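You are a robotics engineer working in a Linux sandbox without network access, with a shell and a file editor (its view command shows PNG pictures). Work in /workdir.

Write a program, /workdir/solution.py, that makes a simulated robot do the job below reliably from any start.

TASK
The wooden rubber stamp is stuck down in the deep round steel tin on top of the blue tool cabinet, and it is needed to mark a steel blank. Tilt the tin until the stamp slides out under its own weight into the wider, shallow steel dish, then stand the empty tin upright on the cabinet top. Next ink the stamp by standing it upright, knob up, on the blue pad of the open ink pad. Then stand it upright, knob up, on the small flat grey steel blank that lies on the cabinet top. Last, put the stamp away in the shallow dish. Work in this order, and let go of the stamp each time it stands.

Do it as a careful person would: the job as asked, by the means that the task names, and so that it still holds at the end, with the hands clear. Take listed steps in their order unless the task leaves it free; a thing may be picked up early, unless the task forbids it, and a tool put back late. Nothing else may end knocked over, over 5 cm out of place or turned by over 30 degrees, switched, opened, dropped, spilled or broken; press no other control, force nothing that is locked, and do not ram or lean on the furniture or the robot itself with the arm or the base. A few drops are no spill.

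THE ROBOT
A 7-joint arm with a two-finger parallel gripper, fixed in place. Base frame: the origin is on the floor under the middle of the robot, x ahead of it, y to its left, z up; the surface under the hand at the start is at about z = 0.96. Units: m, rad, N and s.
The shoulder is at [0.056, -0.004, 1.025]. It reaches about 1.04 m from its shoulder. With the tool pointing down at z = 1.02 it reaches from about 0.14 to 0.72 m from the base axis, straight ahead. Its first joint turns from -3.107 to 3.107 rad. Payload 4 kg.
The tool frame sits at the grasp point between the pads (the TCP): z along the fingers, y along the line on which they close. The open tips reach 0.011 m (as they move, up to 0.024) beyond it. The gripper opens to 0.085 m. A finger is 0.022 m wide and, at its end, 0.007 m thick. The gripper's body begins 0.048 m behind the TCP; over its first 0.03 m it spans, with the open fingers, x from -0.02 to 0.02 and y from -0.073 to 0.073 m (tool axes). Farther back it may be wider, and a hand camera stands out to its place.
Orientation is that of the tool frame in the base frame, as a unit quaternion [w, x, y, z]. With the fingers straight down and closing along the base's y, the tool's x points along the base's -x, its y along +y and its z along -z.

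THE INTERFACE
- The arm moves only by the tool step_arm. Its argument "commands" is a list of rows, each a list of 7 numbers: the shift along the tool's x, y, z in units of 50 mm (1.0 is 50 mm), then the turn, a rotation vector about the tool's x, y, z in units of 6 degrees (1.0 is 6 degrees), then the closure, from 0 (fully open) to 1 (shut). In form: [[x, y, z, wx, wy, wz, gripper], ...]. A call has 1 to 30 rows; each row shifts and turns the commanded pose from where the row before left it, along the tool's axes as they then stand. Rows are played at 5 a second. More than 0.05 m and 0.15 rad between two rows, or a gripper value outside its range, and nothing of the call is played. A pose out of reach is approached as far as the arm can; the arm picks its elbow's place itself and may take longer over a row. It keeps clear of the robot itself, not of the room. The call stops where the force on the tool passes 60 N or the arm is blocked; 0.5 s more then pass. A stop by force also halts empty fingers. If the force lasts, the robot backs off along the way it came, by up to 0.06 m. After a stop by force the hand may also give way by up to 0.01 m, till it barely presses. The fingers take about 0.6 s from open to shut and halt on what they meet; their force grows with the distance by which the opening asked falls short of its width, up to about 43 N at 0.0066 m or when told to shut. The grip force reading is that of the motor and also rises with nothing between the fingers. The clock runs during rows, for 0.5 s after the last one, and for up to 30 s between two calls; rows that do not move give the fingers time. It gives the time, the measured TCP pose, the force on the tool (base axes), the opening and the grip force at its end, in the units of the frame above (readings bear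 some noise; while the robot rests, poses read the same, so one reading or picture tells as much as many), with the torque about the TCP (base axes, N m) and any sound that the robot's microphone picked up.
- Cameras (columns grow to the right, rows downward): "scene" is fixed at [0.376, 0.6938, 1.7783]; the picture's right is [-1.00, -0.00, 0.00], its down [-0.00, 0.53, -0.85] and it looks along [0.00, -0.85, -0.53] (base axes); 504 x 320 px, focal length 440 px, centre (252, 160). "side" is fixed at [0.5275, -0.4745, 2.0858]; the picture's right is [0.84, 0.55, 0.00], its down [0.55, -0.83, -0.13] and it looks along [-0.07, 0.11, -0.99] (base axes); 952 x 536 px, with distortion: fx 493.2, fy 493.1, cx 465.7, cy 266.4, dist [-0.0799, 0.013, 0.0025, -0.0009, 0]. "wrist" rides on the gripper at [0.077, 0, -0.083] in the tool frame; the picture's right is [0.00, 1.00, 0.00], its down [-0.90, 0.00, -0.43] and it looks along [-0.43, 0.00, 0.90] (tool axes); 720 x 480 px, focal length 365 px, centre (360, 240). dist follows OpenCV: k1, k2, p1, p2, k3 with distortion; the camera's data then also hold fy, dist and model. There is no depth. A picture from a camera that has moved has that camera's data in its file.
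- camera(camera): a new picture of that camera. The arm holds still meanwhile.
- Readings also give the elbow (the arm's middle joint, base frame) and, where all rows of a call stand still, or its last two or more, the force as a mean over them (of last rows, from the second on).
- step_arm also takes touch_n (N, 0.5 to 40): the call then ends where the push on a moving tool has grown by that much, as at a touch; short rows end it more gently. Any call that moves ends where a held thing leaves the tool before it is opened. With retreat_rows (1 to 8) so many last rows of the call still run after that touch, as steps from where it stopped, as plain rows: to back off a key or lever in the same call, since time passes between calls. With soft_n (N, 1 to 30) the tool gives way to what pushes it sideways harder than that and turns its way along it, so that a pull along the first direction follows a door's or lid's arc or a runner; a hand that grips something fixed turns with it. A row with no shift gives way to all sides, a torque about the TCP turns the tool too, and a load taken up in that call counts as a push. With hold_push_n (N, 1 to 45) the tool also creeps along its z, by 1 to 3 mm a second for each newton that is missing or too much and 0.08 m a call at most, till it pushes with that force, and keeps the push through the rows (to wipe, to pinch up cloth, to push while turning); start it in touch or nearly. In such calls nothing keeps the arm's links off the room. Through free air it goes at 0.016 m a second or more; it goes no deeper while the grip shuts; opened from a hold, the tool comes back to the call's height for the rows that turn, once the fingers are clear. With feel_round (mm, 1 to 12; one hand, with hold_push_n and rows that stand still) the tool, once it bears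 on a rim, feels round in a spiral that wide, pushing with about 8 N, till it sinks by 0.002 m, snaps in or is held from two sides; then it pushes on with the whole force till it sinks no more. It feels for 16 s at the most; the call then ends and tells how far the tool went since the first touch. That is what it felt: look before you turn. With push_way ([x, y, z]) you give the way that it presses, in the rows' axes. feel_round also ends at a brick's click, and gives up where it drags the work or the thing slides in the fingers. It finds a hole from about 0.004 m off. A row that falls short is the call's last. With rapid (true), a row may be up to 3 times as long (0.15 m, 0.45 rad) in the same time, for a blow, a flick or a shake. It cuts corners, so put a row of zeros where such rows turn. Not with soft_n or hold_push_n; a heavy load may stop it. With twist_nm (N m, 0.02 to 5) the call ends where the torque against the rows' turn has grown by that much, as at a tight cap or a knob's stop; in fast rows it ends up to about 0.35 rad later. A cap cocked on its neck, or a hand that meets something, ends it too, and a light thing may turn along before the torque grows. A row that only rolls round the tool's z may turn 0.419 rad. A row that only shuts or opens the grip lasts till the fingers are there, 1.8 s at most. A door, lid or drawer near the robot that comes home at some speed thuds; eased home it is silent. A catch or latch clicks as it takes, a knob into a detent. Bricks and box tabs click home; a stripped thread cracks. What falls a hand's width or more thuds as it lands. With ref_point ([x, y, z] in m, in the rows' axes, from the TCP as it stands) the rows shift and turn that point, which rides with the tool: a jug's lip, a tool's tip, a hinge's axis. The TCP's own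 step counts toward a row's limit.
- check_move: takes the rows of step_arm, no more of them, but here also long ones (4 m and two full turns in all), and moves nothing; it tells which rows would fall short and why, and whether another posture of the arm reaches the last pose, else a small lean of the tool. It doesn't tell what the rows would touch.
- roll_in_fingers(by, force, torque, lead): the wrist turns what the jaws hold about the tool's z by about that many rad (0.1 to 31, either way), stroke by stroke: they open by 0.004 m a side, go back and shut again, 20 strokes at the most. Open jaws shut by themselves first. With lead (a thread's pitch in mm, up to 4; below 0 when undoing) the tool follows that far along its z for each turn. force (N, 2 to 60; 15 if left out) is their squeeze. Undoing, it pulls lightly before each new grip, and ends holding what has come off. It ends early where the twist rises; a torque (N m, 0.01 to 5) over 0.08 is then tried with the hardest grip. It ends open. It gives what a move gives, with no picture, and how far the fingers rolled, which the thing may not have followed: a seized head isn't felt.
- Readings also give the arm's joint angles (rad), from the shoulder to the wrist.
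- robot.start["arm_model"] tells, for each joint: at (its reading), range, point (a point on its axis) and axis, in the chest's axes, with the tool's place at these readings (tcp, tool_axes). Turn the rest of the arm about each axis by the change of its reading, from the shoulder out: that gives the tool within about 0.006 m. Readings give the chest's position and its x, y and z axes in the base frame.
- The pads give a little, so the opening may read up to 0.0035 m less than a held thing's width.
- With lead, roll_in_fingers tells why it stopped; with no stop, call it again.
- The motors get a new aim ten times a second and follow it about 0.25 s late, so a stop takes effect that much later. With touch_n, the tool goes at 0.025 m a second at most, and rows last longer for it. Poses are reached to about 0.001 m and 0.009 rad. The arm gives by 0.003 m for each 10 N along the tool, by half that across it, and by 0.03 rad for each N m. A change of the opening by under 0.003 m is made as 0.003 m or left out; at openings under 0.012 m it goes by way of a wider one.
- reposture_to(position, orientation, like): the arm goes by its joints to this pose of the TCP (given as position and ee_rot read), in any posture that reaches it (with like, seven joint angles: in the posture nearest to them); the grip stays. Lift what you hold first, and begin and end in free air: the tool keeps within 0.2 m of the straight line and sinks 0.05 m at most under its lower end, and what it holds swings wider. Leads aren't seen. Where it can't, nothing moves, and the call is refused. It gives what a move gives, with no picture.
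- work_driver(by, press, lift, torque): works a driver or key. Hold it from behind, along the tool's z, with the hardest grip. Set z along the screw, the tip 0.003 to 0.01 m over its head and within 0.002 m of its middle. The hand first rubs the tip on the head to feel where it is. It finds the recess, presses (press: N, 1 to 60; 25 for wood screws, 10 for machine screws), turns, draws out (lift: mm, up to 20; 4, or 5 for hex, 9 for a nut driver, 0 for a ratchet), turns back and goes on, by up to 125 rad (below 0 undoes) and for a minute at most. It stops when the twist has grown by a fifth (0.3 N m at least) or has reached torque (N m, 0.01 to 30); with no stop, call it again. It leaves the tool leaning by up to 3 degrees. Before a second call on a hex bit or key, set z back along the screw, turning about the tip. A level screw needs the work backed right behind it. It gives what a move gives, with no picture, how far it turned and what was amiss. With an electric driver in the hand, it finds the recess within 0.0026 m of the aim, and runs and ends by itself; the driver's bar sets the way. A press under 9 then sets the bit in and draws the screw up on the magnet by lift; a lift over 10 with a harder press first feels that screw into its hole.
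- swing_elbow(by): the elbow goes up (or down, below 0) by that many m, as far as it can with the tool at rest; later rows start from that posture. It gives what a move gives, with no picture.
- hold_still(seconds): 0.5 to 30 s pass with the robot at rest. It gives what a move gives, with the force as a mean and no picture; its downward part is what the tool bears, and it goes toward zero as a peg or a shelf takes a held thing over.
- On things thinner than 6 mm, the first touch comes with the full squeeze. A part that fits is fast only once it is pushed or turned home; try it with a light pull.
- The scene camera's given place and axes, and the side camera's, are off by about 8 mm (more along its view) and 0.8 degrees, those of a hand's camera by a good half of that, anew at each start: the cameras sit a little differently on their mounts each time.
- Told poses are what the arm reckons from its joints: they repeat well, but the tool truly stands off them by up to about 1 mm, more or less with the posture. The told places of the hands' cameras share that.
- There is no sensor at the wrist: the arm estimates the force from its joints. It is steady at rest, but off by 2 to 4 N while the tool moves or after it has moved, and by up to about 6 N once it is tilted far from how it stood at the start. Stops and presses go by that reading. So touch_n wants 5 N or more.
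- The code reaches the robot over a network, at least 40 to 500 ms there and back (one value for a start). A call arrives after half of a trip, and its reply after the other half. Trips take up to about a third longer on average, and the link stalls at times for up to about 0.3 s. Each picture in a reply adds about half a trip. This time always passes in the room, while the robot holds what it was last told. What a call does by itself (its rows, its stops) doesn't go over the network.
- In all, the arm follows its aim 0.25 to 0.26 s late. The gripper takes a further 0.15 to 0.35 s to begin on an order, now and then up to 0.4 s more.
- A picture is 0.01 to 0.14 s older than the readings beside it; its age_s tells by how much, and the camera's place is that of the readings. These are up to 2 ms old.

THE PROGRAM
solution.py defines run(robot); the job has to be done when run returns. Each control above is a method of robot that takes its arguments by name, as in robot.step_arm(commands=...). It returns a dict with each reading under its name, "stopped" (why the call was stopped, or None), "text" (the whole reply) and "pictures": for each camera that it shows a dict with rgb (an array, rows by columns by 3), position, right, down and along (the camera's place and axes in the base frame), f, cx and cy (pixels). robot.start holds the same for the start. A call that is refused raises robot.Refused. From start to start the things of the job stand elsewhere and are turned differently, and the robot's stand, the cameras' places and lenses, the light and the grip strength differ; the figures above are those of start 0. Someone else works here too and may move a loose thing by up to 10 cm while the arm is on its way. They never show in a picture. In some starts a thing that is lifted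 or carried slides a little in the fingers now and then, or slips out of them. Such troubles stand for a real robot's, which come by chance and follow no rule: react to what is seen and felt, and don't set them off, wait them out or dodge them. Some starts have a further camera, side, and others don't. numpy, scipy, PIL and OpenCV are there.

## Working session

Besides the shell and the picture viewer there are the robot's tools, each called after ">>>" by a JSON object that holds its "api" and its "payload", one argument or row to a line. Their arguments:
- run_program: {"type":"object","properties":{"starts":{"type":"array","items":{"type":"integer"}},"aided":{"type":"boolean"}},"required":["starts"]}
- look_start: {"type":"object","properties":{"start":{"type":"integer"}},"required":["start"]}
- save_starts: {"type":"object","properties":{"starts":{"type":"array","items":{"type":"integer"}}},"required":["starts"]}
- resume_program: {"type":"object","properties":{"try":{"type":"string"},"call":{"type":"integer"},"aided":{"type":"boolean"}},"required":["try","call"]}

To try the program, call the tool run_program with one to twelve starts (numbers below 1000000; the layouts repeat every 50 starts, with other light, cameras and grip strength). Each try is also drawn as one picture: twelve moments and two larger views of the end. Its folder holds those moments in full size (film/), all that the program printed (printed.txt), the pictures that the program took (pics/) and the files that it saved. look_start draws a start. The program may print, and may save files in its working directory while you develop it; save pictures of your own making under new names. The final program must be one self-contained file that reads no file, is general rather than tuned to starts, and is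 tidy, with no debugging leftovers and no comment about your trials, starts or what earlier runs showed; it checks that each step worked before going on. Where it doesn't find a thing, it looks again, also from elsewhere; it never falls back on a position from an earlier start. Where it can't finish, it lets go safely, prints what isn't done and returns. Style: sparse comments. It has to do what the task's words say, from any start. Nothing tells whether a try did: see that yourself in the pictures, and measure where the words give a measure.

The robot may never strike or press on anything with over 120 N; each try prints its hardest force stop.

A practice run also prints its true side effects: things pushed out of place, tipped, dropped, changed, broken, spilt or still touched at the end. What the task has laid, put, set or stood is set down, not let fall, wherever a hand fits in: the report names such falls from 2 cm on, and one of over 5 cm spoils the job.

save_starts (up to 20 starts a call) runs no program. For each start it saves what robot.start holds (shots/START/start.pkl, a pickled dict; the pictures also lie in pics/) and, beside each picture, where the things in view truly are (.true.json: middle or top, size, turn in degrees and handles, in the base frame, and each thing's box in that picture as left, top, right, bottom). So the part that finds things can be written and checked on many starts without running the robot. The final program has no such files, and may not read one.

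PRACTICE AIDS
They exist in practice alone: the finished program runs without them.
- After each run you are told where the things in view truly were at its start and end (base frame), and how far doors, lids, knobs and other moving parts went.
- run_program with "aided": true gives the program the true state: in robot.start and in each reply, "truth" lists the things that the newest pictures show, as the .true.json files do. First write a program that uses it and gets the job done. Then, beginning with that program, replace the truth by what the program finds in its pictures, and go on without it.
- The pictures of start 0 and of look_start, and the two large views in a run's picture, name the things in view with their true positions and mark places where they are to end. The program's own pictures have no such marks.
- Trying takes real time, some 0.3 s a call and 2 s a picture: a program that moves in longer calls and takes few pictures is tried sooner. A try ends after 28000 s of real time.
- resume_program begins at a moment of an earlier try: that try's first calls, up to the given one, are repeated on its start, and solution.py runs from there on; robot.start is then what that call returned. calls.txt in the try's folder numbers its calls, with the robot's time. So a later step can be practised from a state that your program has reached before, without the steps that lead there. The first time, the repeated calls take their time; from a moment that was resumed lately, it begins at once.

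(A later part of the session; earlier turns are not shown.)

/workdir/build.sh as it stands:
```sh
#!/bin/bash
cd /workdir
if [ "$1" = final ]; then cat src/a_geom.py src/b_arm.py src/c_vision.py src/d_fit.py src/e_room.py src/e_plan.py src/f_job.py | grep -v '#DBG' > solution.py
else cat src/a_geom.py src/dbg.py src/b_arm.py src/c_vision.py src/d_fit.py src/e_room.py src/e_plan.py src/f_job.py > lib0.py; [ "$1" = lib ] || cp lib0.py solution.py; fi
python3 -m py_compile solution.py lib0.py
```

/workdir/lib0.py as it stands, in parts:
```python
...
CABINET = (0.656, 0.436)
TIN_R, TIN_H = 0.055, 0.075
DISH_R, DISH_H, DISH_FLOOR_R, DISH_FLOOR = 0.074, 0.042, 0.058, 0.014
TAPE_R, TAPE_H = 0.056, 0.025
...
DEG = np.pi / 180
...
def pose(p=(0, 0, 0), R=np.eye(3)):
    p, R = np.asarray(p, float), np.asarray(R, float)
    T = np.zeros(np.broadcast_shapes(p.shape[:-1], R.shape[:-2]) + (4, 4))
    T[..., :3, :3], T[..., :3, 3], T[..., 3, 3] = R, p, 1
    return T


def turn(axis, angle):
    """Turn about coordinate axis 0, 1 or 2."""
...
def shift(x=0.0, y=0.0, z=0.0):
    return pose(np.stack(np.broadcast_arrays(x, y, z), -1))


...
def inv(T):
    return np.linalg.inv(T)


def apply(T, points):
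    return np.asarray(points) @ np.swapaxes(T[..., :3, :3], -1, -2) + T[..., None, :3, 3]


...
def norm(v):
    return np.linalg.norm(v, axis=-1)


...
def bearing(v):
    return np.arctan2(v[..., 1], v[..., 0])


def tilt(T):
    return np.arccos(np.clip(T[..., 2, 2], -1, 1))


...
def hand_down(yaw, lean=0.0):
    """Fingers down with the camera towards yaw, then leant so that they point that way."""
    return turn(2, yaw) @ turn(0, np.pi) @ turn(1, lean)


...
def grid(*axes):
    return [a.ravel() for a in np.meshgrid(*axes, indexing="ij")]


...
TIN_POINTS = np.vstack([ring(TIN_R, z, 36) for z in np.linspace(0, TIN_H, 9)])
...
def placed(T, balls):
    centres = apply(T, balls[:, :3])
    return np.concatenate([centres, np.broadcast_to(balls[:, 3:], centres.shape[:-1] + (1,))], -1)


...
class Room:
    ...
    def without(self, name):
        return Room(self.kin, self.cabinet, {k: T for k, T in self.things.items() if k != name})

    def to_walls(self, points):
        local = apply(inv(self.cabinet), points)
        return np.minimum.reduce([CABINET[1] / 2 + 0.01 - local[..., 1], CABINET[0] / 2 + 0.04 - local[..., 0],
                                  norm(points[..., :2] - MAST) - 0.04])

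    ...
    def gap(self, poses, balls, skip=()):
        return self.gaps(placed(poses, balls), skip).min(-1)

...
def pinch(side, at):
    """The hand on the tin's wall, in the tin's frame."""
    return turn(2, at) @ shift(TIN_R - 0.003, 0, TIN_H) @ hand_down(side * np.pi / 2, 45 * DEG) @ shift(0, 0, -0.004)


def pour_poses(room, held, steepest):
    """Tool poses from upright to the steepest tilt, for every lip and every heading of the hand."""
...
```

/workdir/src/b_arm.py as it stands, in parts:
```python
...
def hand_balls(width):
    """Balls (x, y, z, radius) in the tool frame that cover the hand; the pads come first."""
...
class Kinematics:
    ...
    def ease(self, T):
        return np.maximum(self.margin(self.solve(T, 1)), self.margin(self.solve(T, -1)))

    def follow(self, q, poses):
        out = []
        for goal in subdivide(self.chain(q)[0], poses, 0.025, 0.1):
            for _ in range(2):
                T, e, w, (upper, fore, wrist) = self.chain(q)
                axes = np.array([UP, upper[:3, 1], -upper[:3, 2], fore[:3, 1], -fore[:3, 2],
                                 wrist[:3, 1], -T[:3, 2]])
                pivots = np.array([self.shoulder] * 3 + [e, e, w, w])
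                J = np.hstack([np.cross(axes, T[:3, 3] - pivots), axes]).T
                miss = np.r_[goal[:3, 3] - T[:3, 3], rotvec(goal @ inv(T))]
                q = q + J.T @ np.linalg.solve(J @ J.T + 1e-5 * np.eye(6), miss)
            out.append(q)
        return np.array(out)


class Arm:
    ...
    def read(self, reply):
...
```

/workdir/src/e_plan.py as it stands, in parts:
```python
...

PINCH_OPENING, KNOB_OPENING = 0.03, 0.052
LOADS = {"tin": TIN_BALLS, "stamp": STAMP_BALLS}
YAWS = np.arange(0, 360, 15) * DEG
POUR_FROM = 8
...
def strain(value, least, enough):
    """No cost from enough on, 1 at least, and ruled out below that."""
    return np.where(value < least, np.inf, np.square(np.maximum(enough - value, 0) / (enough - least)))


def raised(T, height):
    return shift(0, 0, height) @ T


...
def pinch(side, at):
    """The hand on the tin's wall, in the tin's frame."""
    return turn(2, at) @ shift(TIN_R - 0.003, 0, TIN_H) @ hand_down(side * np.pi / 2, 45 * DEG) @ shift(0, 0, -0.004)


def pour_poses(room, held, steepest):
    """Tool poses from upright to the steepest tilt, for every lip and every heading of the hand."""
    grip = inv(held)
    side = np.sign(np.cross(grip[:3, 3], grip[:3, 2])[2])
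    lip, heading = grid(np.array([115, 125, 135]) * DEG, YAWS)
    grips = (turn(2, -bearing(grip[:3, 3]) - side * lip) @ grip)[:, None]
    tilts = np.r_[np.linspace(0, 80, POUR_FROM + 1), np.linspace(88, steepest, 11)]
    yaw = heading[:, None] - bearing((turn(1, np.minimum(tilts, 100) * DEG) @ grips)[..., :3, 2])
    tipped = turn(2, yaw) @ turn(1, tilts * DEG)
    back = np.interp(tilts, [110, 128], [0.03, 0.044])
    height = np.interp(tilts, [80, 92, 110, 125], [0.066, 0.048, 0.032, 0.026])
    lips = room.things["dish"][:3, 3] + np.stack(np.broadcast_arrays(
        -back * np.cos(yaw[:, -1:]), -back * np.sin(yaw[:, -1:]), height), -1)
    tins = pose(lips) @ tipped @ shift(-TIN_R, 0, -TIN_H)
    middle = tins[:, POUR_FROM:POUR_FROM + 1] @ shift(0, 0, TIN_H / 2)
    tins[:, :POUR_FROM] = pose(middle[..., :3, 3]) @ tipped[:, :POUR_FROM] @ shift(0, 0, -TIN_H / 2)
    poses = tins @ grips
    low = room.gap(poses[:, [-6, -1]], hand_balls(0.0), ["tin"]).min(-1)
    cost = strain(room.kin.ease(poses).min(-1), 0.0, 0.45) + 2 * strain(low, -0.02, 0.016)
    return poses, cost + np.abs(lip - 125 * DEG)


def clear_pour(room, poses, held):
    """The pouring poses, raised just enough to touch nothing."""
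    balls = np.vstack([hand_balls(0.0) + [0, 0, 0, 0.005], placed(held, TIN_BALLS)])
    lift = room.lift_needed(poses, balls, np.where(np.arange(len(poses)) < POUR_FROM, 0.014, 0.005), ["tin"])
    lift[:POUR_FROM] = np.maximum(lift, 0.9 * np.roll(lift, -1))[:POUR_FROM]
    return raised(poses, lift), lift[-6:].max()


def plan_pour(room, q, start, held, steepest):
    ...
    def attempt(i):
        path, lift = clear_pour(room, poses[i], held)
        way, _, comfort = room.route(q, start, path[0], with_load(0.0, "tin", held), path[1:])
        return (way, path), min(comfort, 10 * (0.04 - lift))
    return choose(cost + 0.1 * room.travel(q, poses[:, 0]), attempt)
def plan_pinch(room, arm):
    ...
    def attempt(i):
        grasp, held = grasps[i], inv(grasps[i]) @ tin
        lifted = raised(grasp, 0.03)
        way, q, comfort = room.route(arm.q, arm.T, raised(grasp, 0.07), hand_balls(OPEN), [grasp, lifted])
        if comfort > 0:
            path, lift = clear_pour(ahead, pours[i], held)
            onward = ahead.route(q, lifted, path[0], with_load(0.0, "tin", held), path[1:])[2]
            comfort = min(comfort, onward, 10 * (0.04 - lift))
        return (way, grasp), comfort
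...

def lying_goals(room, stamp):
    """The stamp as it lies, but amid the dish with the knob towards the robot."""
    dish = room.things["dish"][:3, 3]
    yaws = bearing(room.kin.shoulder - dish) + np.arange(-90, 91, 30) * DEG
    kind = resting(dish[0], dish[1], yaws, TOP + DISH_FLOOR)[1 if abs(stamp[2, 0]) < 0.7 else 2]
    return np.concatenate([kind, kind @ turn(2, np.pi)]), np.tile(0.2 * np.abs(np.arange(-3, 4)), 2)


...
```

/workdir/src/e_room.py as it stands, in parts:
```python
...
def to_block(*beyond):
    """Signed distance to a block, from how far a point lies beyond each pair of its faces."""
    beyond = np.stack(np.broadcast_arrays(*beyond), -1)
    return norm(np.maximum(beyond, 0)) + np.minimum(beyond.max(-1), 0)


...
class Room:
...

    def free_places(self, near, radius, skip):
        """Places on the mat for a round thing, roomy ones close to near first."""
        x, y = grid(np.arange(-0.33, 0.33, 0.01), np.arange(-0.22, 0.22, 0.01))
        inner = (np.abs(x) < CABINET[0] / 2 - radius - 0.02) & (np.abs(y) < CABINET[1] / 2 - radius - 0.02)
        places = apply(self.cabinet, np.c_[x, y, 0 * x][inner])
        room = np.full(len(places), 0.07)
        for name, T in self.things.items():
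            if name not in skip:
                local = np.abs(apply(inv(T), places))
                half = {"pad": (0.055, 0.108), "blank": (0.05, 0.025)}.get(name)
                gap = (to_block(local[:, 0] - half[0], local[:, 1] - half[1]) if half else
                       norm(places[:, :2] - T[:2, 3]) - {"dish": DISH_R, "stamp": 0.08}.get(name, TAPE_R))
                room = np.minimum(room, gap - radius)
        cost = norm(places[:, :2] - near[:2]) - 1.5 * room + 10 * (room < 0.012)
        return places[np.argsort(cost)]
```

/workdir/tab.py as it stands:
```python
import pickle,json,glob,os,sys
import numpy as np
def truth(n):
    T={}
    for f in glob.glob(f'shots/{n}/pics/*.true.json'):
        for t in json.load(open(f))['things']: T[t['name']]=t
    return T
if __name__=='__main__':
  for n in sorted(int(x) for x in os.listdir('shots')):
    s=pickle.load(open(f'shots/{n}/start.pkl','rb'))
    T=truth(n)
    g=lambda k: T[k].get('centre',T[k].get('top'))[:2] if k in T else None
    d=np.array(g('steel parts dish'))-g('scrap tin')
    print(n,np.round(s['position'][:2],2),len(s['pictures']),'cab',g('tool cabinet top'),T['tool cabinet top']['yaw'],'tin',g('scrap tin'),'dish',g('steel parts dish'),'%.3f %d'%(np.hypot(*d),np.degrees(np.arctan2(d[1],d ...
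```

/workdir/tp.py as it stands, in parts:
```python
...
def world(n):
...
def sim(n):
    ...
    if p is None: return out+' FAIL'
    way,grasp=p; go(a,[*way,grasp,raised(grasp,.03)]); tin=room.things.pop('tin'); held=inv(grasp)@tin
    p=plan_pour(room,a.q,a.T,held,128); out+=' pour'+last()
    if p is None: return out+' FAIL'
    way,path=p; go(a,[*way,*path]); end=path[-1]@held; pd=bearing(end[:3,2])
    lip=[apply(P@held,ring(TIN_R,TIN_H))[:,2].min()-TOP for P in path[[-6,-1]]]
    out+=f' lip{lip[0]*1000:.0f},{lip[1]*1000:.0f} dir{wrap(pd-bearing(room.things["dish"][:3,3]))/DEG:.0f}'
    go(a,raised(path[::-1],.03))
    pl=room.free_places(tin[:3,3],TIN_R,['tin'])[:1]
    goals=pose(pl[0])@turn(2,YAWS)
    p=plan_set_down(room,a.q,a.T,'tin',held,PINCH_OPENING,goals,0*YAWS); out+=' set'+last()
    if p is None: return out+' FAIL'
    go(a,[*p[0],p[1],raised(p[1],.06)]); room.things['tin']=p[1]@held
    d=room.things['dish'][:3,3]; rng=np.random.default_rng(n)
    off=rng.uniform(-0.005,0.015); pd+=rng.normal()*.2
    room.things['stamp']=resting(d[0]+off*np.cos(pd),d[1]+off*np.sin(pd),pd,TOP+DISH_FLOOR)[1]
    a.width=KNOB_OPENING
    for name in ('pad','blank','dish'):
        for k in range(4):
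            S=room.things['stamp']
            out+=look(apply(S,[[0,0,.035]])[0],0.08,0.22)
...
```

```bash
cd /workdir; cat > t8.py <<'E'
from tp import *
for n in [8,11,14,23,26,42,49,44,45,15,40]:
    a,room,view=world(n); d=room.things['dish'][:3,3]; ah=room.without('tin')
    print(n,'dish',d[:2],'r %.2f'%norm(d[:2]-a.kin.shoulder[:2]),'wall %.3f'%room.to_walls(d[None])[0],{k:np.round(T[:2,3],2).tolist() for k,T in room.things.items()})
    for side in(-1,1):
        poses,cost=pour_poses(ah,inv(pinch(side,0.)),128)
        e=a.kin.ease(poses).min(-1)[24:48]; low=ah.gap(poses[:,[-6,-1]],hand_balls(0.)).min(-1)[24:48]
        print('  e',' '.join('%4.1f'%x for x in np.roll(e,12))); print('  g',' '.join('%4.0f'%x for x in np.roll(low,12)*1000))
print(a.kin.low,a.kin.high,a.kin.upper,a.kin.fore,a.kin.hand)
E
python3 t8.py
```

```text
8 dish [ 0.6   -0.384] r 0.66 wall 0.104 {'pad': [0.4, -0.55], 'dish': [0.6, -0.38], 'tin': [0.55, -0.19], 'blank': [0.37, -0.34]}
  e -1.0 -0.7 -0.4 -0.2 -0.2 -0.2 -0.2 -0.2 -0.2 -0.2 -0.2 -0.2 -0.2 -0.2 -0.2 -0.2 -0.2 -0.4 -0.7 -0.9 -1.2 -1.5 -1.6 -1.3
  g -252 -226 -182 -122  -50   -1   -1   -1   -1   -1   -1   -1   -1   -1   -1   -1   -1   -7  -20  -86 -153 -206 -241 -257
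  e -1.0 -0.7 -0.5 -0.2 -0.2 -0.2 -0.2 -0.2 -0.2 -0.2 -0.2 -0.2 -0.2 -0.2 -0.2 -0.2 -0.2 -0.4 -0.7 -0.9 -1.2 -1.5 -1.5 -1.3
  g -252 -257 -241 -206 -153  -86  -20   -1   -1   -1   -1   -1   -1   -1   -1   -1   -1   -1   -2   -7  -50 -122 -182 -226
11 dish [ 0.586 -0.36 ] r 0.64 wall 0.118 {'pad': [0.39, -0.48], 'dish': [0.59, -0.36], 'tin': [0.55, -0.18], 'blank': [0.29, -0.1]}
  e -1.0 -0.8 -0.5 -0.2 -0.2 -0.2 -0.2 -0.2 -0.2 -0.2 -0.2  0.0  0.1  0.2  0.1  0.0 -0.2 -0.4 -0.6 -0.9 -1.2 -1.4 -1.6 -1.3
  g -238 -212 -168 -108  -36   -1   -1   -1   -1   -1   -7   -9   -9   -1   -1   -1  -17  -33  -28  -72 -139 -192 -227 -243
  e -1.0 -0.8 -0.5 -0.2 -0.2  0.1  0.2  0.2  0.1 -0.2 -0.2 -0.2 -0.2 -0.2 -0.2 -0.2 -0.2 -0.4 -0.6 -0.9 -1.2 -1.5 -1.6 -1.3
  g -238 -243 -227 -192 -139  -72   -7   -1   -1   -1   -1   -1   -1   -1   -1   -1   -9   -9  -28  -33  -36 -108 -168 -212
14 dish [ 0.58 -0.49] r 0.71 wall 0.124 {'pad': [0.36, -0.48], 'dish': [0.58, -0.49], 'tin': [0.58, -0.31], 'blank': [0.32, -0.18]}
  e -0.8 -0.5 -0.3 -0.2 -0.2 -0.2 -0.2 -0.2 -0.2 -0.2 -0.2 -0.2 -0.2 -0.2 -0.2 -0.2 -0.2 -0.5 -0.8 -1.1 -1.3 -1.6 -1.4 -1.1
  g -232 -206 -162 -102  -30   -1   -1   -1   -1   -1   -6   -4   -1   -1   -1  -12  -47  -63  -58  -66 -133 -186 -221 -237
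  e -0.8 -0.6 -0.3 -0.2 -0.2 -0.2 -0.2 -0.2 -0.2 -0.2 -0.2 -0.2 -0.2 -0.2 -0.2 -0.2 -0.2 -0.5 -0.8 -1.1 -1.3 -1.6 -1.4 -1.1
  g -232 -237 -221 -186 -133  -66   -2   -1   -1   -1   -1   -1   -1   -6   -1   -1   -1  -32  -58  -63  -47 -102 -162 -206
23 dish [ 0.65  -0.361] r 0.69 wall 0.104 {'pad': [0.38, -0.34], 'dish': [0.65, -0.36], 'tin': [0.6, -0.19], 'blank': [0.38, -0.15]}
  e -1.1 -0.8 -0.5 -0.2 -0.2 -0.2 -0.2 -0.2 -0.2 -0.2 -0.2 -0.2 -0.2 -0.2 -0.2 -0.2 -0.2 -0.3 -0.6 -0.8 -1.1 -1.4 -1.6 -1.4
  g -252 -226 -182 -122  -50   -1   -1   -1   -1   -1   -1   -1   -1   -1   -1   -1   -1   -1  -20  -86 -153 -206 -241 -257
  e -1.1 -0.8 -0.5 -0.2 -0.2 -0.2 -0.2 -0.2 -0.2 -0.2 -0.2 -0.2 -0.2 -0.2 -0.2 -0.2 -0.2 -0.3 -0.6 -0.9 -1.1 -1.4 -1.6 -1.3
  g -252 -257 -241 -206 -153  -86  -20   -1   -1   -1   -1   -1   -1   -1   -1   -1   -1   -1   -1   -1  -50 -122 -182 -226
26 dish [ 0.624 -0.402] r 0.69 wall 0.080 {'pad': [0.32, -0.54], 'dish': [0.62, -0.4], 'tin': [0.55, -0.22], 'blank': [0.37, -0.27]}
  e -1.0 -0.7 -0.4 -0.2 -0.2 -0.2 -0.2 -0.2 -0.2 -0.2 -0.2 -0.2 -0.2 -0.2 -0.2 -0.2 -0.2 -0.4 -0.6 -0.9 -1.2 -1.5 -1.6 -1.3
  g -276 -250 -206 -146  -74   -1   -1   -1   -1   -1   -1   -1   -1   -1   -1   -1   -9  -25  -44 -110 -177 -230 -265 -281
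  e -1.0 -0.7 -0.4 -0.2 -0.2 -0.2 -0.2 -0.2 -0.2 -0.2 -0.2 -0.2 -0.2 -0.2 -0.2 -0.2 -0.2 -0.4 -0.6 -0.9 -1.2 -1.5 -1.5 -1.3
  g -276 -281 -265 -230 -177 -110  -44  -13   -1   -1   -1   -1   -1   -1   -1   -1   -1   -1  -20  -25  -74 -146 -206 -250
42 dish [ 0.655 -0.303] r 0.67 wall 0.099 {'pad': [0.45, -0.51], 'dish': [0.66, -0.3], 'tin': [0.6, -0.14], 'blank': [0.39, -0.19]}
  e -1.2 -0.9 -0.6 -0.3 -0.2 -0.2 -0.2 -0.2 -0.2 -0.2 -0.2 -0.2 -0.2 -0.2 -0.2 -0.2 -0.2 -0.2 -0.5 -0.8 -1.0 -1.3 -1.6 -1.4
  g -257 -231 -187 -127  -55   -1   -1   -1   -1   -1   -1   -1   -1   -1   -1   -1   -1   -1  -25  -91 -158 -211 -246 -262
  e -1.2 -0.9 -0.6 -0.3 -0.2 -0.2 -0.2 -0.2 -0.2 -0.2 -0.2 -0.2 -0.2 -0.2 -0.2 -0.2 -0.2 -0.2 -0.5 -0.8 -1.1 -1.3 -1.6 -1.4
  g -257 -262 -246 -211 -158  -91  -25   -1   -1   -1   -1   -1   -1   -1   -1   -1   -1   -1   -1   -1  -55 -127 -187 -231
49 dish [ 0.63  -0.363] r 0.68 wall 0.074 {'pad': [0.4, -0.46], 'dish': [0.63, -0.36], 'tin': [0.55, -0.2], 'blank': [0.37, -0.24]}
  e -1.1 -0.8 -0.5 -0.2 -0.2 -0.2 -0.2 -0.2 -0.2 -0.2 -0.2 -0.2 -0.2 -0.2 -0.2 -0.2 -0.2 -0.3 -0.6 -0.9 -1.1 -1.4 -1.6 -1.3
  g -282 -256 -212 -152  -80   -7   -1   -1   -1   -1   -1   -1   -1   -1   -1   -1   -1  -19  -50 -116 -183 -236 -271 -287
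  e -1.1 -0.8 -0.5 -0.2 -0.2 -0.2 -0.2 -0.2 -0.2 -0.2 -0.2 -0.2 -0.2 -0.2 -0.2 -0.2 -0.2 -0.3 -0.6 -0.9 -1.2 -1.4 -1.6 -1.3
  g -282 -287 -271 -236 -183 -116  -50  -19   -1   -1   -1   -1   -1   -1   -1   -1   -1   -1   -1   -7  -80 -152 -212 -256
44 dish [ 0.606 -0.374] r 0.66 wall 0.148 {'pad': [0.44, -0.52], 'dish': [0.61, -0.37], 'tin': [0.6, -0.21], 'blank': [0.34, -0.33]}
  e -1.0 -0.8 -0.5 -0.2 -0.2 -0.2 -0.2 -0.2 -0.2 -0.2 -0.2 -0.2 -0.2 -0.2 -0.2 -0.2 -0.2 -0.3 -0.6 -0.9 -1.2 -1.4 -1.6 -1.3
  g -208 -182 -138  -78   -6   -1   -1   -1   -1   -1   -5   -9   -9   -9   -1   -1   -1   -1   -1  -42 -109 -162 -197 -213
  e -1.0 -0.7 -0.5 -0.2 -0.2 -0.2 -0.2 -0.2 -0.2 -0.2 -0.2 -0.2 -0.2 -0.2 -0.2 -0.2 -0.2 -0.4 -0.6 -0.9 -1.2 -1.5 -1.6 -1.3
  g -208 -213 -197 -162 -109  -42   -1   -1   -1   -1   -1   -1   -1   -1   -1   -1   -9   -9   -9   -7   -6  -78 -138 -182
45 dish [ 0.547 -0.464] r 0.67 wall 0.207 {'pad': [0.54, -0.65], 'dish': [0.55, -0.46], 'tin': [0.6, -0.28], 'blank': [0.36, -0.34]}
  e -0.9 -0.6 -0.3 -0.2 -0.2 -0.2 -0.2 -0.2 -0.2 -0.2 -0.2 -0.2 -0.2 -0.2 -0.2 -0.2 -0.2 -0.5 -0.8 -1.1 -1.3 -1.6 -1.4 -1.1
  g -149 -123  -79  -19   -1   -1   -1   -1   -1   -1   -1   -1   -1   -1   -1  -16  -21  -37  -32   -6  -50 -103 -138 -154
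  e -0.8 -0.6 -0.3 -0.2 -0.2 -0.2 -0.2 -0.2 -0.2 -0.2 -0.2 -0.2 -0.2 -0.2 -0.2 -0.2 -0.2 -0.5 -0.8 -1.1 -1.4 -1.6 -1.4 -1.1
  g -149 -154 -138 -103  -50   -1   -1   -1   -1   -1   -1   -1   -1   -1   -1   -1   -1   -6  -32  -37  -21  -19  -79 -123
15 dish [ 0.617 -0.389] r 0.68 wall 0.137 {'pad': [0.41, -0.58], 'dish': [0.62, -0.39], 'tin': [0.6, -0.21], 'blank': [0.42, -0.3]}
  e -1.0 -0.7 -0.4 -0.2 -0.2 -0.2 -0.2 -0.2 -0.2 -0.2 -0.2 -0.2 -0.2 -0.2 -0.2 -0.2 -0.2 -0.4 -0.6 -0.9 -1.2 -1.5 -1.6 -1.3
  g -219 -193 -149  -89  -17   -1   -1   -1   -1   -1   -1   -1   -1   -1   -1   -1   -1  -12   -7  -53 -120 -173 -208 -224
  e -1.0 -0.7 -0.5 -0.2 -0.2 -0.2 -0.2 -0.2 -0.2 -0.2 -0.2 -0.2 -0.2 -0.2 -0.2 -0.2 -0.2 -0.4 -0.6 -0.9 -1.2 -1.5 -1.5 -1.3
  g -219 -224 -208 -173 -120  -53   -1   -1   -1   -1   -1   -1   -1   -1   -1   -1   -1   -1   -7  -12  -17  -89 -149 -193
40 dish [ 0.567 -0.446] r 0.68 wall 0.137 {'pad': [0.38, -0.57], 'dish': [0.57, -0.45], 'tin': [0.55, -0.28], 'blank': [0.37, -0.17]}
  e -0.9 -0.6 -0.3 -0.2 -0.2 -0.2 -0.2 -0.2 -0.2 -0.2 -0.2 -0.2 -0.2 -0.2 -0.2 -0.2 -0.2 -0.5 -0.8 -1.0 -1.3 -1.6 -1.5 -1.2
  g -219 -193 -149  -89  -17   -1   -1   -1   -1   -1   -1   -1   -1   -6   -1   -1   -3  -19  -14  -53 -120 -173 -208 -224
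  e -0.9 -0.6 -0.3 -0.2 -0.2 -0.2 -0.2 -0.2 -0.2 -0.2 -0.2 -0.2 -0.2 -0.2 -0.2 -0.2 -0.2 -0.5 -0.8 -1.0 -1.3 -1.6 -1.4 -1.2
  g -219 -224 -208 -173 -120  -53   -1   -1   -1   -1   -1   -1   -1   -1   -1   -1   -5   -1  -14  -19  -17  -89 -149 -193
[-3.05433 -2.19911 -3.05433  0.2     -3.05433 -2.04204 -3.05433] [3.05433 2.19911 3.05433 2.53073 3.05433 2.04204 3.05433] 0.4207968393417422 0.31450333861502966 0.30950008077543373
```

```bash
cd /workdir; cat > t8.py <<'E'
from tp import *
b=hand_balls(0.)
for lean in (30,45,55,65):
  for lip in (100,115,125,135,150,165):
    G=turn(2,lip*DEG)@shift(TIN_R-.003,0,TIN_H)@hand_down(-np.pi/2,lean*DEG)@shift(0,0,-.004)
    o=f'{lean} {lip}:'
    for th in (80,110,120,128):
        P=turn(1,th*DEG)@shift(-TIN_R,0,-TIN_H)@G
        p=placed(P,b); z=p[:,2]-p[:,3]
        o+=f'  th{th} low {z.min()*1000:4.0f} ({z.argmin()}) pitch {180-tilt(P)/DEG:3.0f} az {bearing(P[:3,2])/DEG:4.0f}'
    print(o)
print(len(b), b[-12:])
E
python3 t8.py
```

```text
30 100:  th80 low   43 (15) pitch  51 az  174  th110 low  -24 (60) pitch  80 az  175  th120 low  -48 (60) pitch  90 az  175  th128 low  -67 (60) pitch  98 az  175
30 115:  th80 low   56 (15) pitch  53 az  165  th110 low  -11 (60) pitch  83 az  168  th120 low  -36 (60) pitch  92 az  168  th128 low  -56 (60) pitch 100 az  168
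30 125:  th80 low   64 (15) pitch  56 az  160  th110 low   -2 (60) pitch  85 az  163  th120 low  -27 (60) pitch  94 az  163  th128 low  -54 (59) pitch 102 az  163
30 135:  th80 low   72 (15) pitch  60 az  156  th110 low    7 (60) pitch  88 az  159  th120 low  -26 (68) pitch  97 az  159  th128 low  -63 (59) pitch 105 az  159
30 150:  th80 low   69 (51) pitch  67 az  152  th110 low    5 (68) pitch  94 az  154  th120 low  -36 (59) pitch 103 az  154  th128 low  -82 (59) pitch 110 az  153
30 165:  th80 low   59 (51) pitch  74 az  150  th110 low  -11 (59) pitch 100 az  151  th120 low  -65 (59) pitch 109 az  149  th128 low -107 (59) pitch 116 az  148
45 100:  th80 low   41 (15) pitch  36 az  168  th110 low    8 (60) pitch  66 az  172  th120 low  -19 (60) pitch  76 az  173  th128 low  -40 (60) pitch  83 az  173
45 115:  th80 low   55 (15) pitch  41 az  153  th110 low   19 (60) pitch  69 az  161  th120 low   -9 (60) pitch  78 az  162  th128 low  -31 (60) pitch  86 az  163
45 125:  th80 low   63 (15) pitch  46 az  146  th110 low   25 (60) pitch  72 az  155  th120 low   -3 (60) pitch  81 az  156  th128 low  -26 (60) pitch  89 az  156
45 135:  th80 low   71 (15) pitch  52 az  141  th110 low   30 (60) pitch  77 az  149  th120 low    1 (60) pitch  85 az  150  th128 low  -22 (60) pitch  92 az  150
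45 150:  th80 low   76 (51) pitch  62 az  136  th110 low   29 (68) pitch  85 az  142  th120 low   -3 (68) pitch  93 az  142  th128 low  -30 (68) pitch  99 az  142
45 165:  th80 low   62 (51) pitch  72 az  134  th110 low   15 (68) pitch  94 az  137  th120 low  -25 (59) pitch 101 az  136  th128 low  -63 (59) pitch 107 az  134
55 100:  th80 low   41 (15) pitch  27 az  161  th110 low   30 (60) pitch  56 az  170  th120 low    3 (60) pitch  66 az  171  th128 low  -20 (60) pitch  74 az  171
55 115:  th80 low   54 (15) pitch  34 az  142  th110 low   40 (60) pitch  60 az  156  th120 low   11 (60) pitch  69 az  158  th128 low  -12 (60) pitch  77 az  159
55 125:  th80 low   63 (15) pitch  40 az  134  th110 low   44 (60) pitch  64 az  149  th120 low   15 (60) pitch  73 az  151  th128 low   -8 (60) pitch  80 az  151
55 135:  th80 low   71 (15) pitch  48 az  129  th110 low   47 (60) pitch  70 az  142  th120 low   18 (60) pitch  78 az  144  th128 low   -6 (60) pitch  84 az  144
55 150:  th80 low   79 (51) pitch  60 az  125  th110 low   46 (68) pitch  79 az  134  th120 low   15 (68) pitch  86 az  135  th128 low  -10 (68) pitch  92 az  135
55 165:  th80 low   63 (51) pitch  72 az  124  th110 low   27 (68) pitch  90 az  128  th120 low   -3 (68) pitch  96 az  127  th128 low  -31 (59) pitch 101 az  126
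65 100:  th80 low   41 (15) pitch  18 az  149  th110 low   40 (15) pitch  46 az  167  th120 low   25 (60) pitch  56 az  169  th128 low    2 (60) pitch  64 az  170
65 115:  th80 low   54 (15) pitch  28 az  126  th110 low   52 (15) pitch  51 az  151  th120 low   33 (60) pitch  60 az  154  th128 low    9 (60) pitch  67 az  155
65 125:  th80 low   63 (15) pitch  36 az  119  th110 low   60 (15) pitch  56 az  141  th120 low   35 (60) pitch  64 az  145  th128 low   11 (60) pitch  71 az  147
65 135:  th80 low   71 (15) pitch  45 az  115  th110 low   64 (60) pitch  63 az  134  th120 low   35 (60) pitch  70 az  137  th128 low   11 (60) pitch  76 az  139
65 150:  th80 low   81 (51) pitch  59 az  113  th110 low   56 (51) pitch  74 az  125  th120 low   32 (60) pitch  80 az  127  th128 low    8 (60) pitch  84 az  128
65 165:  th80 low   62 (50) pitch  72 az  113  th110 low   39 (51) pitch  86 az  119  th120 low   12 (68) pitch  90 az  119  th128 low  -11 (68) pitch  94 az  119
69 [[ 0.     0.    -0.235  0.04 ]
 [ 0.     0.    -0.275  0.04 ]
 [ 0.     0.    -0.31   0.055]
 [ 0.083  0.    -0.1    0.021]
 [ 0.05   0.    -0.112  0.01 ]
 [-0.044 -0.009 -0.093  0.016]
 [-0.044 -0.009 -0.114  0.016]
 [-0.044  0.009 -0.093  0.016]
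 [-0.044  0.009 -0.114  0.016]
 [ 0.058 -0.028 -0.155  0.023]
 [ 0.058  0.    -0.155  0.023]
 [ 0.058  0.028 -0.155  0.023]]
```

```bash
cd /workdir; python3 - <<'E'
p='src/e_plan.py'; s=open(p).read()
s=s.replace("0.03, 0.052","0.03, 0.046")
s=s.replace("hand_down(side * np.pi / 2, 45 * DEG)","hand_down(side * np.pi / 2, 52 * DEG)")
s=s.replace("np.array([115, 125, 135]) * DEG","np.array([120, 135, 150]) * DEG")
s=s.replace('''    poses = tins @ grips
    low = room.gap(poses[:, [-6, -1]], hand_balls(0.0), ["tin"]).min(-1)
    cost = strain(room.kin.ease(poses).min(-1), 0.0, 0.45) + 2 * strain(low, -0.02, 0.016)
    return poses, cost + np.abs(lip - 125 * DEG)
''','''    poses = tins @ grips
    to_walls = room.to_walls(apply(tins, TIN_POINTS[::7])).min(-1)
    early = slice(0, POUR_FROM + 1)
    poses[:, early] = room.kin.drawn_in(poses[:, early], 1.5 * (0.025 - to_walls[:, early]))
    low = room.gap(poses[:, [-6, -1]], hand_balls(0.0)).min(-1)
    cost = strain(room.kin.ease(poses).min(-1), 0.0, 0.45) + 2 * strain(low, -0.02, 0.016)
    return poses, cost + strain(to_walls[:, POUR_FROM + 1:].min(-1), 0.008, 0.03) + np.abs(lip - 135 * DEG)
''')
s=s.replace('''"""The pouring poses, raised just enough to touch nothing."""''','''"""The pouring poses, raised just enough to touch nothing, and how well they still do."""''')
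s=s.replace('''0.014, 0.005), ["tin"])''','''0.014, 0.005))''')
s=s.replace("return raised(poses, lift), lift[-6:].max()","return raised(poses, lift), 10 * min(0.04 - lift[-6:].max(), 0.14 - lift.max())")
s=s.replace('''        path, lift = clear_pour(room, poses[i], held)''','''        path, merit = clear_pour(room, poses[i], held)''')
s=s.replace("min(comfort, 10 * (0.04 - lift))","min(comfort, merit)")
s=s.replace("path, lift = clear_pour(ahead","path, merit = clear_pour(ahead")
s=s.replace("min(comfort, onward, 10 * (0.04 - lift))","min(comfort, onward, merit)")
s=s.replace('''def lying_goals(''','''def tin_goals(room, near):
    """Upright poses of the tin on free parts of the mat, and their costs."""
    places, costs = room.free_places(near, TIN_R)
    i, yaw = grid(np.argsort(costs)[:120:4], YAWS)
    return pose(places[i]) @ turn(2, yaw), 8 * costs[i]


def lying_goals(''')
open(p,'w').write(s)
p='src/b_arm.py'; s=open(p).read()
s=s.replace('''    def follow(self''','''    def drawn_in(self, T, least):
        """The poses moved towards the shoulder, by least or as far as an easy reach asks."""
        w = T[..., :3, 3] - self.hand * T[..., :3, 2] - self.shoulder
        reach = np.sqrt(np.maximum((0.945 * (self.upper + self.fore)) ** 2 - (w[..., 2] + 0.03) ** 2, 0))
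        share = np.maximum(np.maximum(norm(w[..., :2]) - reach, least), 0) / norm(w[..., :2])
        return shift(-share * w[..., 0], -share * w[..., 1]) @ T

    def follow(self''')
open(p,'w').write(s)
p='src/e_room.py'; s=open(p).read()
i=s.index('    def free_places')
s=s[:i]+'''    def free_places(self, near, radius):
        """Places on the mat for a round thing, and costs that are low for roomy ones close to near."""
        x, y = grid(np.arange(-0.33, 0.33, 0.01), np.arange(-0.22, 0.22, 0.01))
        inner = (np.abs(x) < CABINET[0] / 2 - radius - 0.025) & (np.abs(y) < CABINET[1] / 2 - radius - 0.025)
        places = apply(self.cabinet, np.c_[x, y, 0 * x][inner])
        room = np.full(len(places), 0.08)
        for name, T in self.things.items():
            local = np.abs(apply(inv(T), places))
            half = {"pad": (0.055, 0.108), "blank": (0.05, 0.025)}.get(name)
            gap = (to_block(local[:, 0] - half[0], local[:, 1] - half[1]) if half else
                   norm(places[:, :2] - T[:2, 3]) - {"dish": DISH_R, "stamp": 0.07}.get(name, TAPE_R))
            room = np.minimum(room, gap - radius)
        return places, norm(places[:, :2] - near[:2]) + 1.5 * (0.08 - room) + np.where(room < 0.012, np.inf, 0)
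'''
open(p,'w').write(s)
s=open('tp.py').read()
s=s.replace('''    pl=room.free_places(tin[:3,3],TIN_R,['tin'])[:1]
    goals=pose(pl[0])@turn(2,YAWS)
''','').replace("goals,0*YAWS)","*tin_goals(room,tin[:3,3]))")
s=s.replace("room.things['tin']=p[1]@held","room.things['tin']=p[1]@held; out+=' d%.0f'%(1000*norm((p[1]@held-tin)[:3,3]))")
open('tp.py','w').write(s)
E
./build.sh lib; export OMP_NUM_THREADS=1 OPENBLAS_NUM_THREADS=1; timeout 570 python3 tp.py | sed 's/| blank.*q3/q3/'
```

```text
0: pinch[67/3 c0.32 k0.3] pour[33/3 c0.32 k0.3] lip36,27 dir126 set[375/1 c0.38 k0.3] d10 | pad[19/1 c0.43 k2.2] 30>60u q3=0.96 3s
1: pinch[75/3 c0.29 k0.2] pour[39/1 c0.29 k0.2] lip36,27 dir-106 set[410/1 c0.48 k0.8] d21 | pad[16/4 c0.16 k2.4] 30>60u q3=0.87 3s
2: pinch[73/1 c0.37 k0.1] pour[35/1 c0.37 k0.1] lip36,27 dir72 set[421/1 c0.43 k0.4] d45 | pad[10/2 c0.26 k2.0] 22>68u q3=-0.46 1s
3: pinch[69/2 c0.25 k0.3] pour[36/1 c0.35 k0.1] lip36,27 dir-127 set[369/1 c0.34 k0.6] d55 | pad[17/2 c0.29 k1.9] 38>52u q3=0.64 2s
4: pinch[69/1 c0.37 k0.2] pour[34/1 c0.37 k0.1] lip36,27 dir84 set[424/1 c0.51 k0.6] d15 | pad[15/1 c0.57 k2.1] 30>60u q3=0.36 1s
5: pinch[65/1 c0.26 k0.2] pour[32/1 c0.26 k0.2] lip36,27 dir91 set[373/1 c0.62 k0.3] d17 | pad[0/1 c0.00 kinf] VIA[0/1 c0.00 kinf] LAY[26/1 c0.48 k3.0] 15>15u | pad[30/1 c0.37 k1.8] 30>60 q3=1.00 1s
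6: pinch[76/1 c0.37 k0.2] pour[39/1 c0.31 k0.1] lip36,27 dir71 set[379/1 c0.51 k0.4] d30 | pad[14/1 c0.26 k2.0] 30>60u q3=0.04 1s
7: pinch[71/2 c0.21 k0.2] pour[36/1 c0.24 k0.2] lip36,27 dir-112 set[330/1 c0.40 k1.2] d51 | pad[27/1 c0.43 k1.8] 30>60 q3=0.00 2s
8: pinch[17/3 c0.30 k0.3] pour[12/3 c0.30 k0.3] lip36,27 dir131 set[419/1 c0.49 k0.3] d10 | pad[28/1 c0.41 k1.8] 30>60 q3=0.78 4s
9: pinch[73/1 c0.31 k0.1] pour[35/1 c0.31 k0.1] lip36,27 dir75 set[397/1 c0.48 k0.2] d22 | pad[6/7 c0.09 k2.9] 22>67u q3=-0.05 2s
10: pinch[29/1 c0.37 k0.2] pour[17/1 c0.37 k0.1] lip36,27 dir99 set[437/1 c0.37 k0.8] d30 | pad[0/1 c0.00 kinf] VIA[0/1 c0.00 kinf] LAY[75/1 c0.25 k1.3] 8>8 | pad[15/1 c0.40 k1.7] 30>60u q3=-0.87 1s
11: pinch[35/4 c0.30 k0.3] pour[19/3 c0.37 k0.3] lip36,27 dir130 set[421/1 c0.51 k0.4] d25 | pad[25/2 c0.56 k1.9] 38>52u q3=0.43 4s
12: pinch[50/4 c0.31 k0.3] pour[25/3 c0.37 k0.3] lip36,27 dir130 set[412/1 c0.50 k0.7] d18 | pad[15/1 c0.56 k2.0] 30>60u q3=0.78 4s
13: pinch[63/1 c0.34 k0.1] pour[30/1 c0.34 k0.1] lip36,27 dir87 set[390/1 c0.47 k0.4] d36 | pad[0/1 c0.00 kinf] VIA[0/1 c0.00 kinf] LAY[18/1 c0.31 k3.1] 15>15u | pad[30/1 c0.39 k1.8] 30>60u q3=-0.31 2s
14: pinch[39/2 c0.21 k0.3] pour[21/1 c0.21 k0.3] lip36,27 dir124 set[372/1 c0.56 k0.4] d30 | pad[5/1 c0.21 k2.6] 30>60u q3=0.70 3s
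15: pinch[61/1 c0.37 k0.2] pour[30/1 c0.37 k0.1] lip36,27 dir101 set[393/1 c0.52 k0.4] d33 | pad[16/1 c0.43 k2.0] 30>60u q3=-0.57 1s
16: pinch[68/2 c0.19 k0.3] pour[35/2 c0.37 k0.2] lip36,27 dir-103 set[420/1 c0.46 k0.8] d15 | pad[26/6 c0.14 k1.9] 22>67u q3=1.33 3s
17: pinch[28/1 c0.37 k0.2] pour[16/1 c0.37 k0.2] lip36,27 dir95 set[431/1 c0.54 k0.8] d13 | pad[9/4 c0.20 k2.5] 22>68u q3=0.01 2s
18: pinch[70/2 c0.19 k0.3] pour[35/2 c0.19 k0.3] lip36,27 dir-85 set[338/1 c0.46 k0.8] d57 | pad[18/2 c0.26 k2.0] 30>60 q3=1.18 3s
19: pinch[64/1 c0.37 k0.3] pour[31/1 c0.37 k0.1] lip36,27 dir93 set[395/1 c0.43 k0.6] d60 | pad[24/1 c0.45 k1.8] 30>60u q3=-1.20 2s
20: pinch[69/1 c0.37 k0.1] pour[33/1 c0.37 k0.1] lip36,27 dir85 set[408/1 c0.42 k0.3] d23 | pad[25/1 c0.34 k1.8] 30>60u q3=-0.57 2s
21: pinch[68/1 c0.37 k0.2] pour[33/1 c0.27 k0.1] lip36,27 dir83 set[391/1 c0.39 k0.4] d23 | pad[24/1 c0.27 k2.0] 30>60u q3=-0.51 4s
22: pinch[70/8 c0.28 k0.3] pour[36/3 c0.28 k0.2] lip36,28 dir-114 set[285/1 c0.32 k2.8] d220 | pad[2/1 c0.40 k2.9] 30>60u q3=0.94 5s
23: pinch[16/2 c0.34 k0.3] pour[12/2 c0.34 k0.3] lip36,27 dir128 set[393/1 c0.37 k0.4] d27 | pad[29/7 c0.31 k2.1] 30>60u q3=0.76 3s
24: pinch[70/1 c0.37 k0.2] pour[34/1 c0.37 k0.2] lip36,27 dir80 set[388/6 c0.32 k1.3] d50 | pad[12/13 c0.00 k1.8] VIA[30/31 c0.00 k1.8] LAY[203/40 c0.00 k1.2] FAIL
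25: pinch[72/1 c0.37 k0.3] pour[36/1 c0.37 k0.1] lip36,27 dir83 set[399/1 c0.53 k0.7] d13 | pad[12/1 c0.39 k2.0] 30>60u q3=-0.20 1s
26: pinch[8/2 c0.33 k0.2] pour[8/2 c0.33 k0.2] lip36,33 dir109 set[409/1 c0.39 k0.3] d11 | pad[0/1 c0.00 kinf] VIA[0/1 c0.00 kinf] LAY[13/1 c0.35 k3.0] 15>15u | pad[20/1 c0.62 k1.7] 30>60u q3=-0.81 3s
27: pinch[71/2 c0.19 k0.3] pour[36/1 c0.28 k0.3] lip36,27 dir-113 set[408/1 c0.41 k0.5] d4 | pad[30/1 c0.36 k2.0] 30>60u q3=1.37 2s
28: pinch[67/1 c0.26 k0.2] pour[34/1 c0.26 k0.1] lip36,27 dir-88 set[409/1 c0.39 k0.7] d27 | pad[0/1 c0.00 kinf] VIA[0/1 c0.00 kinf] LAY[36/2 c0.20 k2.5] 15>15u | pad[0/1 c0.00 kinf] VIA[0/1 c0.00 kinf] LAY[85/11 c0.06 k2.0] 0>0u | pad[12/2 c0.22 k1.9] 38>52u q3=-0.70 4s
29: pinch[71/2 c0.25 k0.3] pour[36/2 c0.33 k0.2] lip36,27 dir-126 set[395/1 c0.44 k0.4] d13 | pad[38/1 c0.50 k1.6] 30>60 q3=-0.55 2s
30: pinch[68/1 c0.37 k0.3] pour[33/1 c0.37 k0.1] lip36,27 dir99 set[431/1 c0.41 k0.3] d27 | pad[24/1 c0.59 k1.6] 30>60u q3=-0.63 1s
31: pinch[67/1 c0.35 k0.2] pour[34/1 c0.37 k0.1] lip36,27 dir-100 set[402/1 c0.45 k0.5] d38 | pad[22/1 c0.29 k2.2] 30>60u q3=0.65 1s
32: pinch[70/5 c0.33 k0.2] pour[36/2 c0.33 k0.2] lip36,27 dir-113 set[304/1 c0.38 k1.0] d10 | pad[30/1 c0.35 k1.6] 30>60u q3=1.11 3s
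33: pinch[70/4 c0.17 k0.3] pour[36/2 c0.35 k0.2] lip36,31 dir-98 set[392/1 c0.41 k0.6] d53 | pad[30/2 c0.29 k2.0] 30>60u q3=0.94 4s
34: pinch[55/1 c0.37 k0.1] pour[27/1 c0.37 k0.1] lip36,27 dir74 set[413/1 c0.46 k0.3] d16 | pad[37/1 c0.32 k1.6] 30>60 q3=1.03 2s
35: pinch[60/2 c0.32 k0.3] pour[30/1 c0.37 k0.2] lip36,27 dir80 set[383/1 c0.32 k0.6] d7 | pad[19/1 c0.23 k1.7] 30>60u q3=1.80 4s
36: pinch[67/1 c0.37 k0.2] pour[36/1 c0.37 k0.0] lip36,27 dir-96 set[327/1 c0.52 k0.6] d61 | pad[30/1 c0.36 k1.6] 30>60u q3=0.53 1s
37: pinch[73/1 c0.26 k0.2] pour[35/1 c0.26 k0.1] lip36,27 dir74 set[365/1 c0.61 k0.5] d50 | pad[0/1 c0.00 kinf] VIA[0/1 c0.00 kinf] LAY[81/1 c0.25 k1.4] 0>0u | pad[4/1 c0.43 k2.6] 30>60u q3=0.32 1s
38: pinch[58/3 c0.27 k0.4] pour[29/1 c0.27 k0.4] lip36,27 dir-89 set[357/1 c0.35 k0.6] d28 | pad[30/1 c0.23 k2.1] 30>60 q3=2.44 3s
39: pinch[68/1 c0.37 k0.2] pour[33/1 c0.37 k0.1] lip36,27 dir85 set[347/1 c0.54 k0.9] d25 | pad[10/1 c0.49 k2.1] 22>68u q3=-0.30 1s
40: pinch[60/1 c0.37 k0.2] pour[28/1 c0.37 k0.2] lip36,27 dir107 set[383/1 c0.34 k0.4] d35 | pad[0/1 c0.00 kinf] VIA[0/1 c0.00 kinf] LAY[24/1 c0.58 k2.9] 15>15u | pad[20/1 c0.31 k1.8] 22>67 q3=-0.33 1s
41: pinch[54/7 c0.25 k0.3] pour[26/2 c0.25 k0.3] lip36,28 dir-102 set[362/1 c0.51 k0.2] d6 | pad[16/1 c0.21 k3.0] 38>52u q3=1.13 6s
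42: pinch[17/8 c0.10 k0.3] pour[11/8 c0.10 k0.3] lip36,28 dir119 set[413/1 c0.35 k0.7] d14 | pad[30/1 c0.42 k2.1] 30>60 q3=1.29 10s
43: pinch[72/1 c0.37 k0.3] pour[36/1 c0.37 k0.2] lip36,27 dir85 set[426/1 c0.54 k0.5] d12 | pad[15/1 c0.51 k2.0] 30>60u q3=0.71 1s
44: pinch[64/3 c0.18 k0.3] pour[33/2 c0.33 k0.1] lip36,31 dir-97 set[371/1 c0.40 k0.5] d31 | pad[0/1 c0.00 kinf] VIA[0/1 c0.00 kinf] LAY[38/1 c0.52 k2.7] 15>15 | pad[26/2 c0.24 k1.8] 38>52 q3=1.18 3s
45: pinch[63/1 c0.22 k0.3] pour[32/1 c0.22 k0.1] lip36,27 dir-88 set[345/1 c0.41 k0.3] d20 | pad[0/1 c0.00 kinf] VIA[0/1 c0.00 kinf] LAY[34/1 c0.50 k2.9] 15>15 | pad[6/1 c0.27 k2.7] 30>60u q3=2.23 2s
46: pinch[71/3 c0.27 k0.3] pour[34/3 c0.27 k0.4] lip36,27 dir108 set[425/1 c0.33 k1.0] d12 | pad[15/1 c0.22 k2.4] 30>60u q3=0.81 4s
47: pinch[71/1 c0.31 k0.3] pour[35/1 c0.31 k0.2] lip36,27 dir86 set[394/1 c0.63 k0.4] d7 | pad[19/1 c0.20 k2.2] 22>68 q3=0.48 2s
48: pinch[77/5 c0.29 k0.3] pour[38/1 c0.29 k0.2] lip36,27 dir-129 set[247/1 c0.50 k1.0] d65 | pad[34/1 c0.33 k1.9] 30>60 q3=1.18 3s
49: pinch[7/3 c0.21 k0.5] pour[6/3 c0.21 k0.4] lip36,33 dir121 set[411/1 c0.42 k0.5] d29 | pad[20/1 c0.54 k1.9] 30>60u q3=-0.49 4s
```

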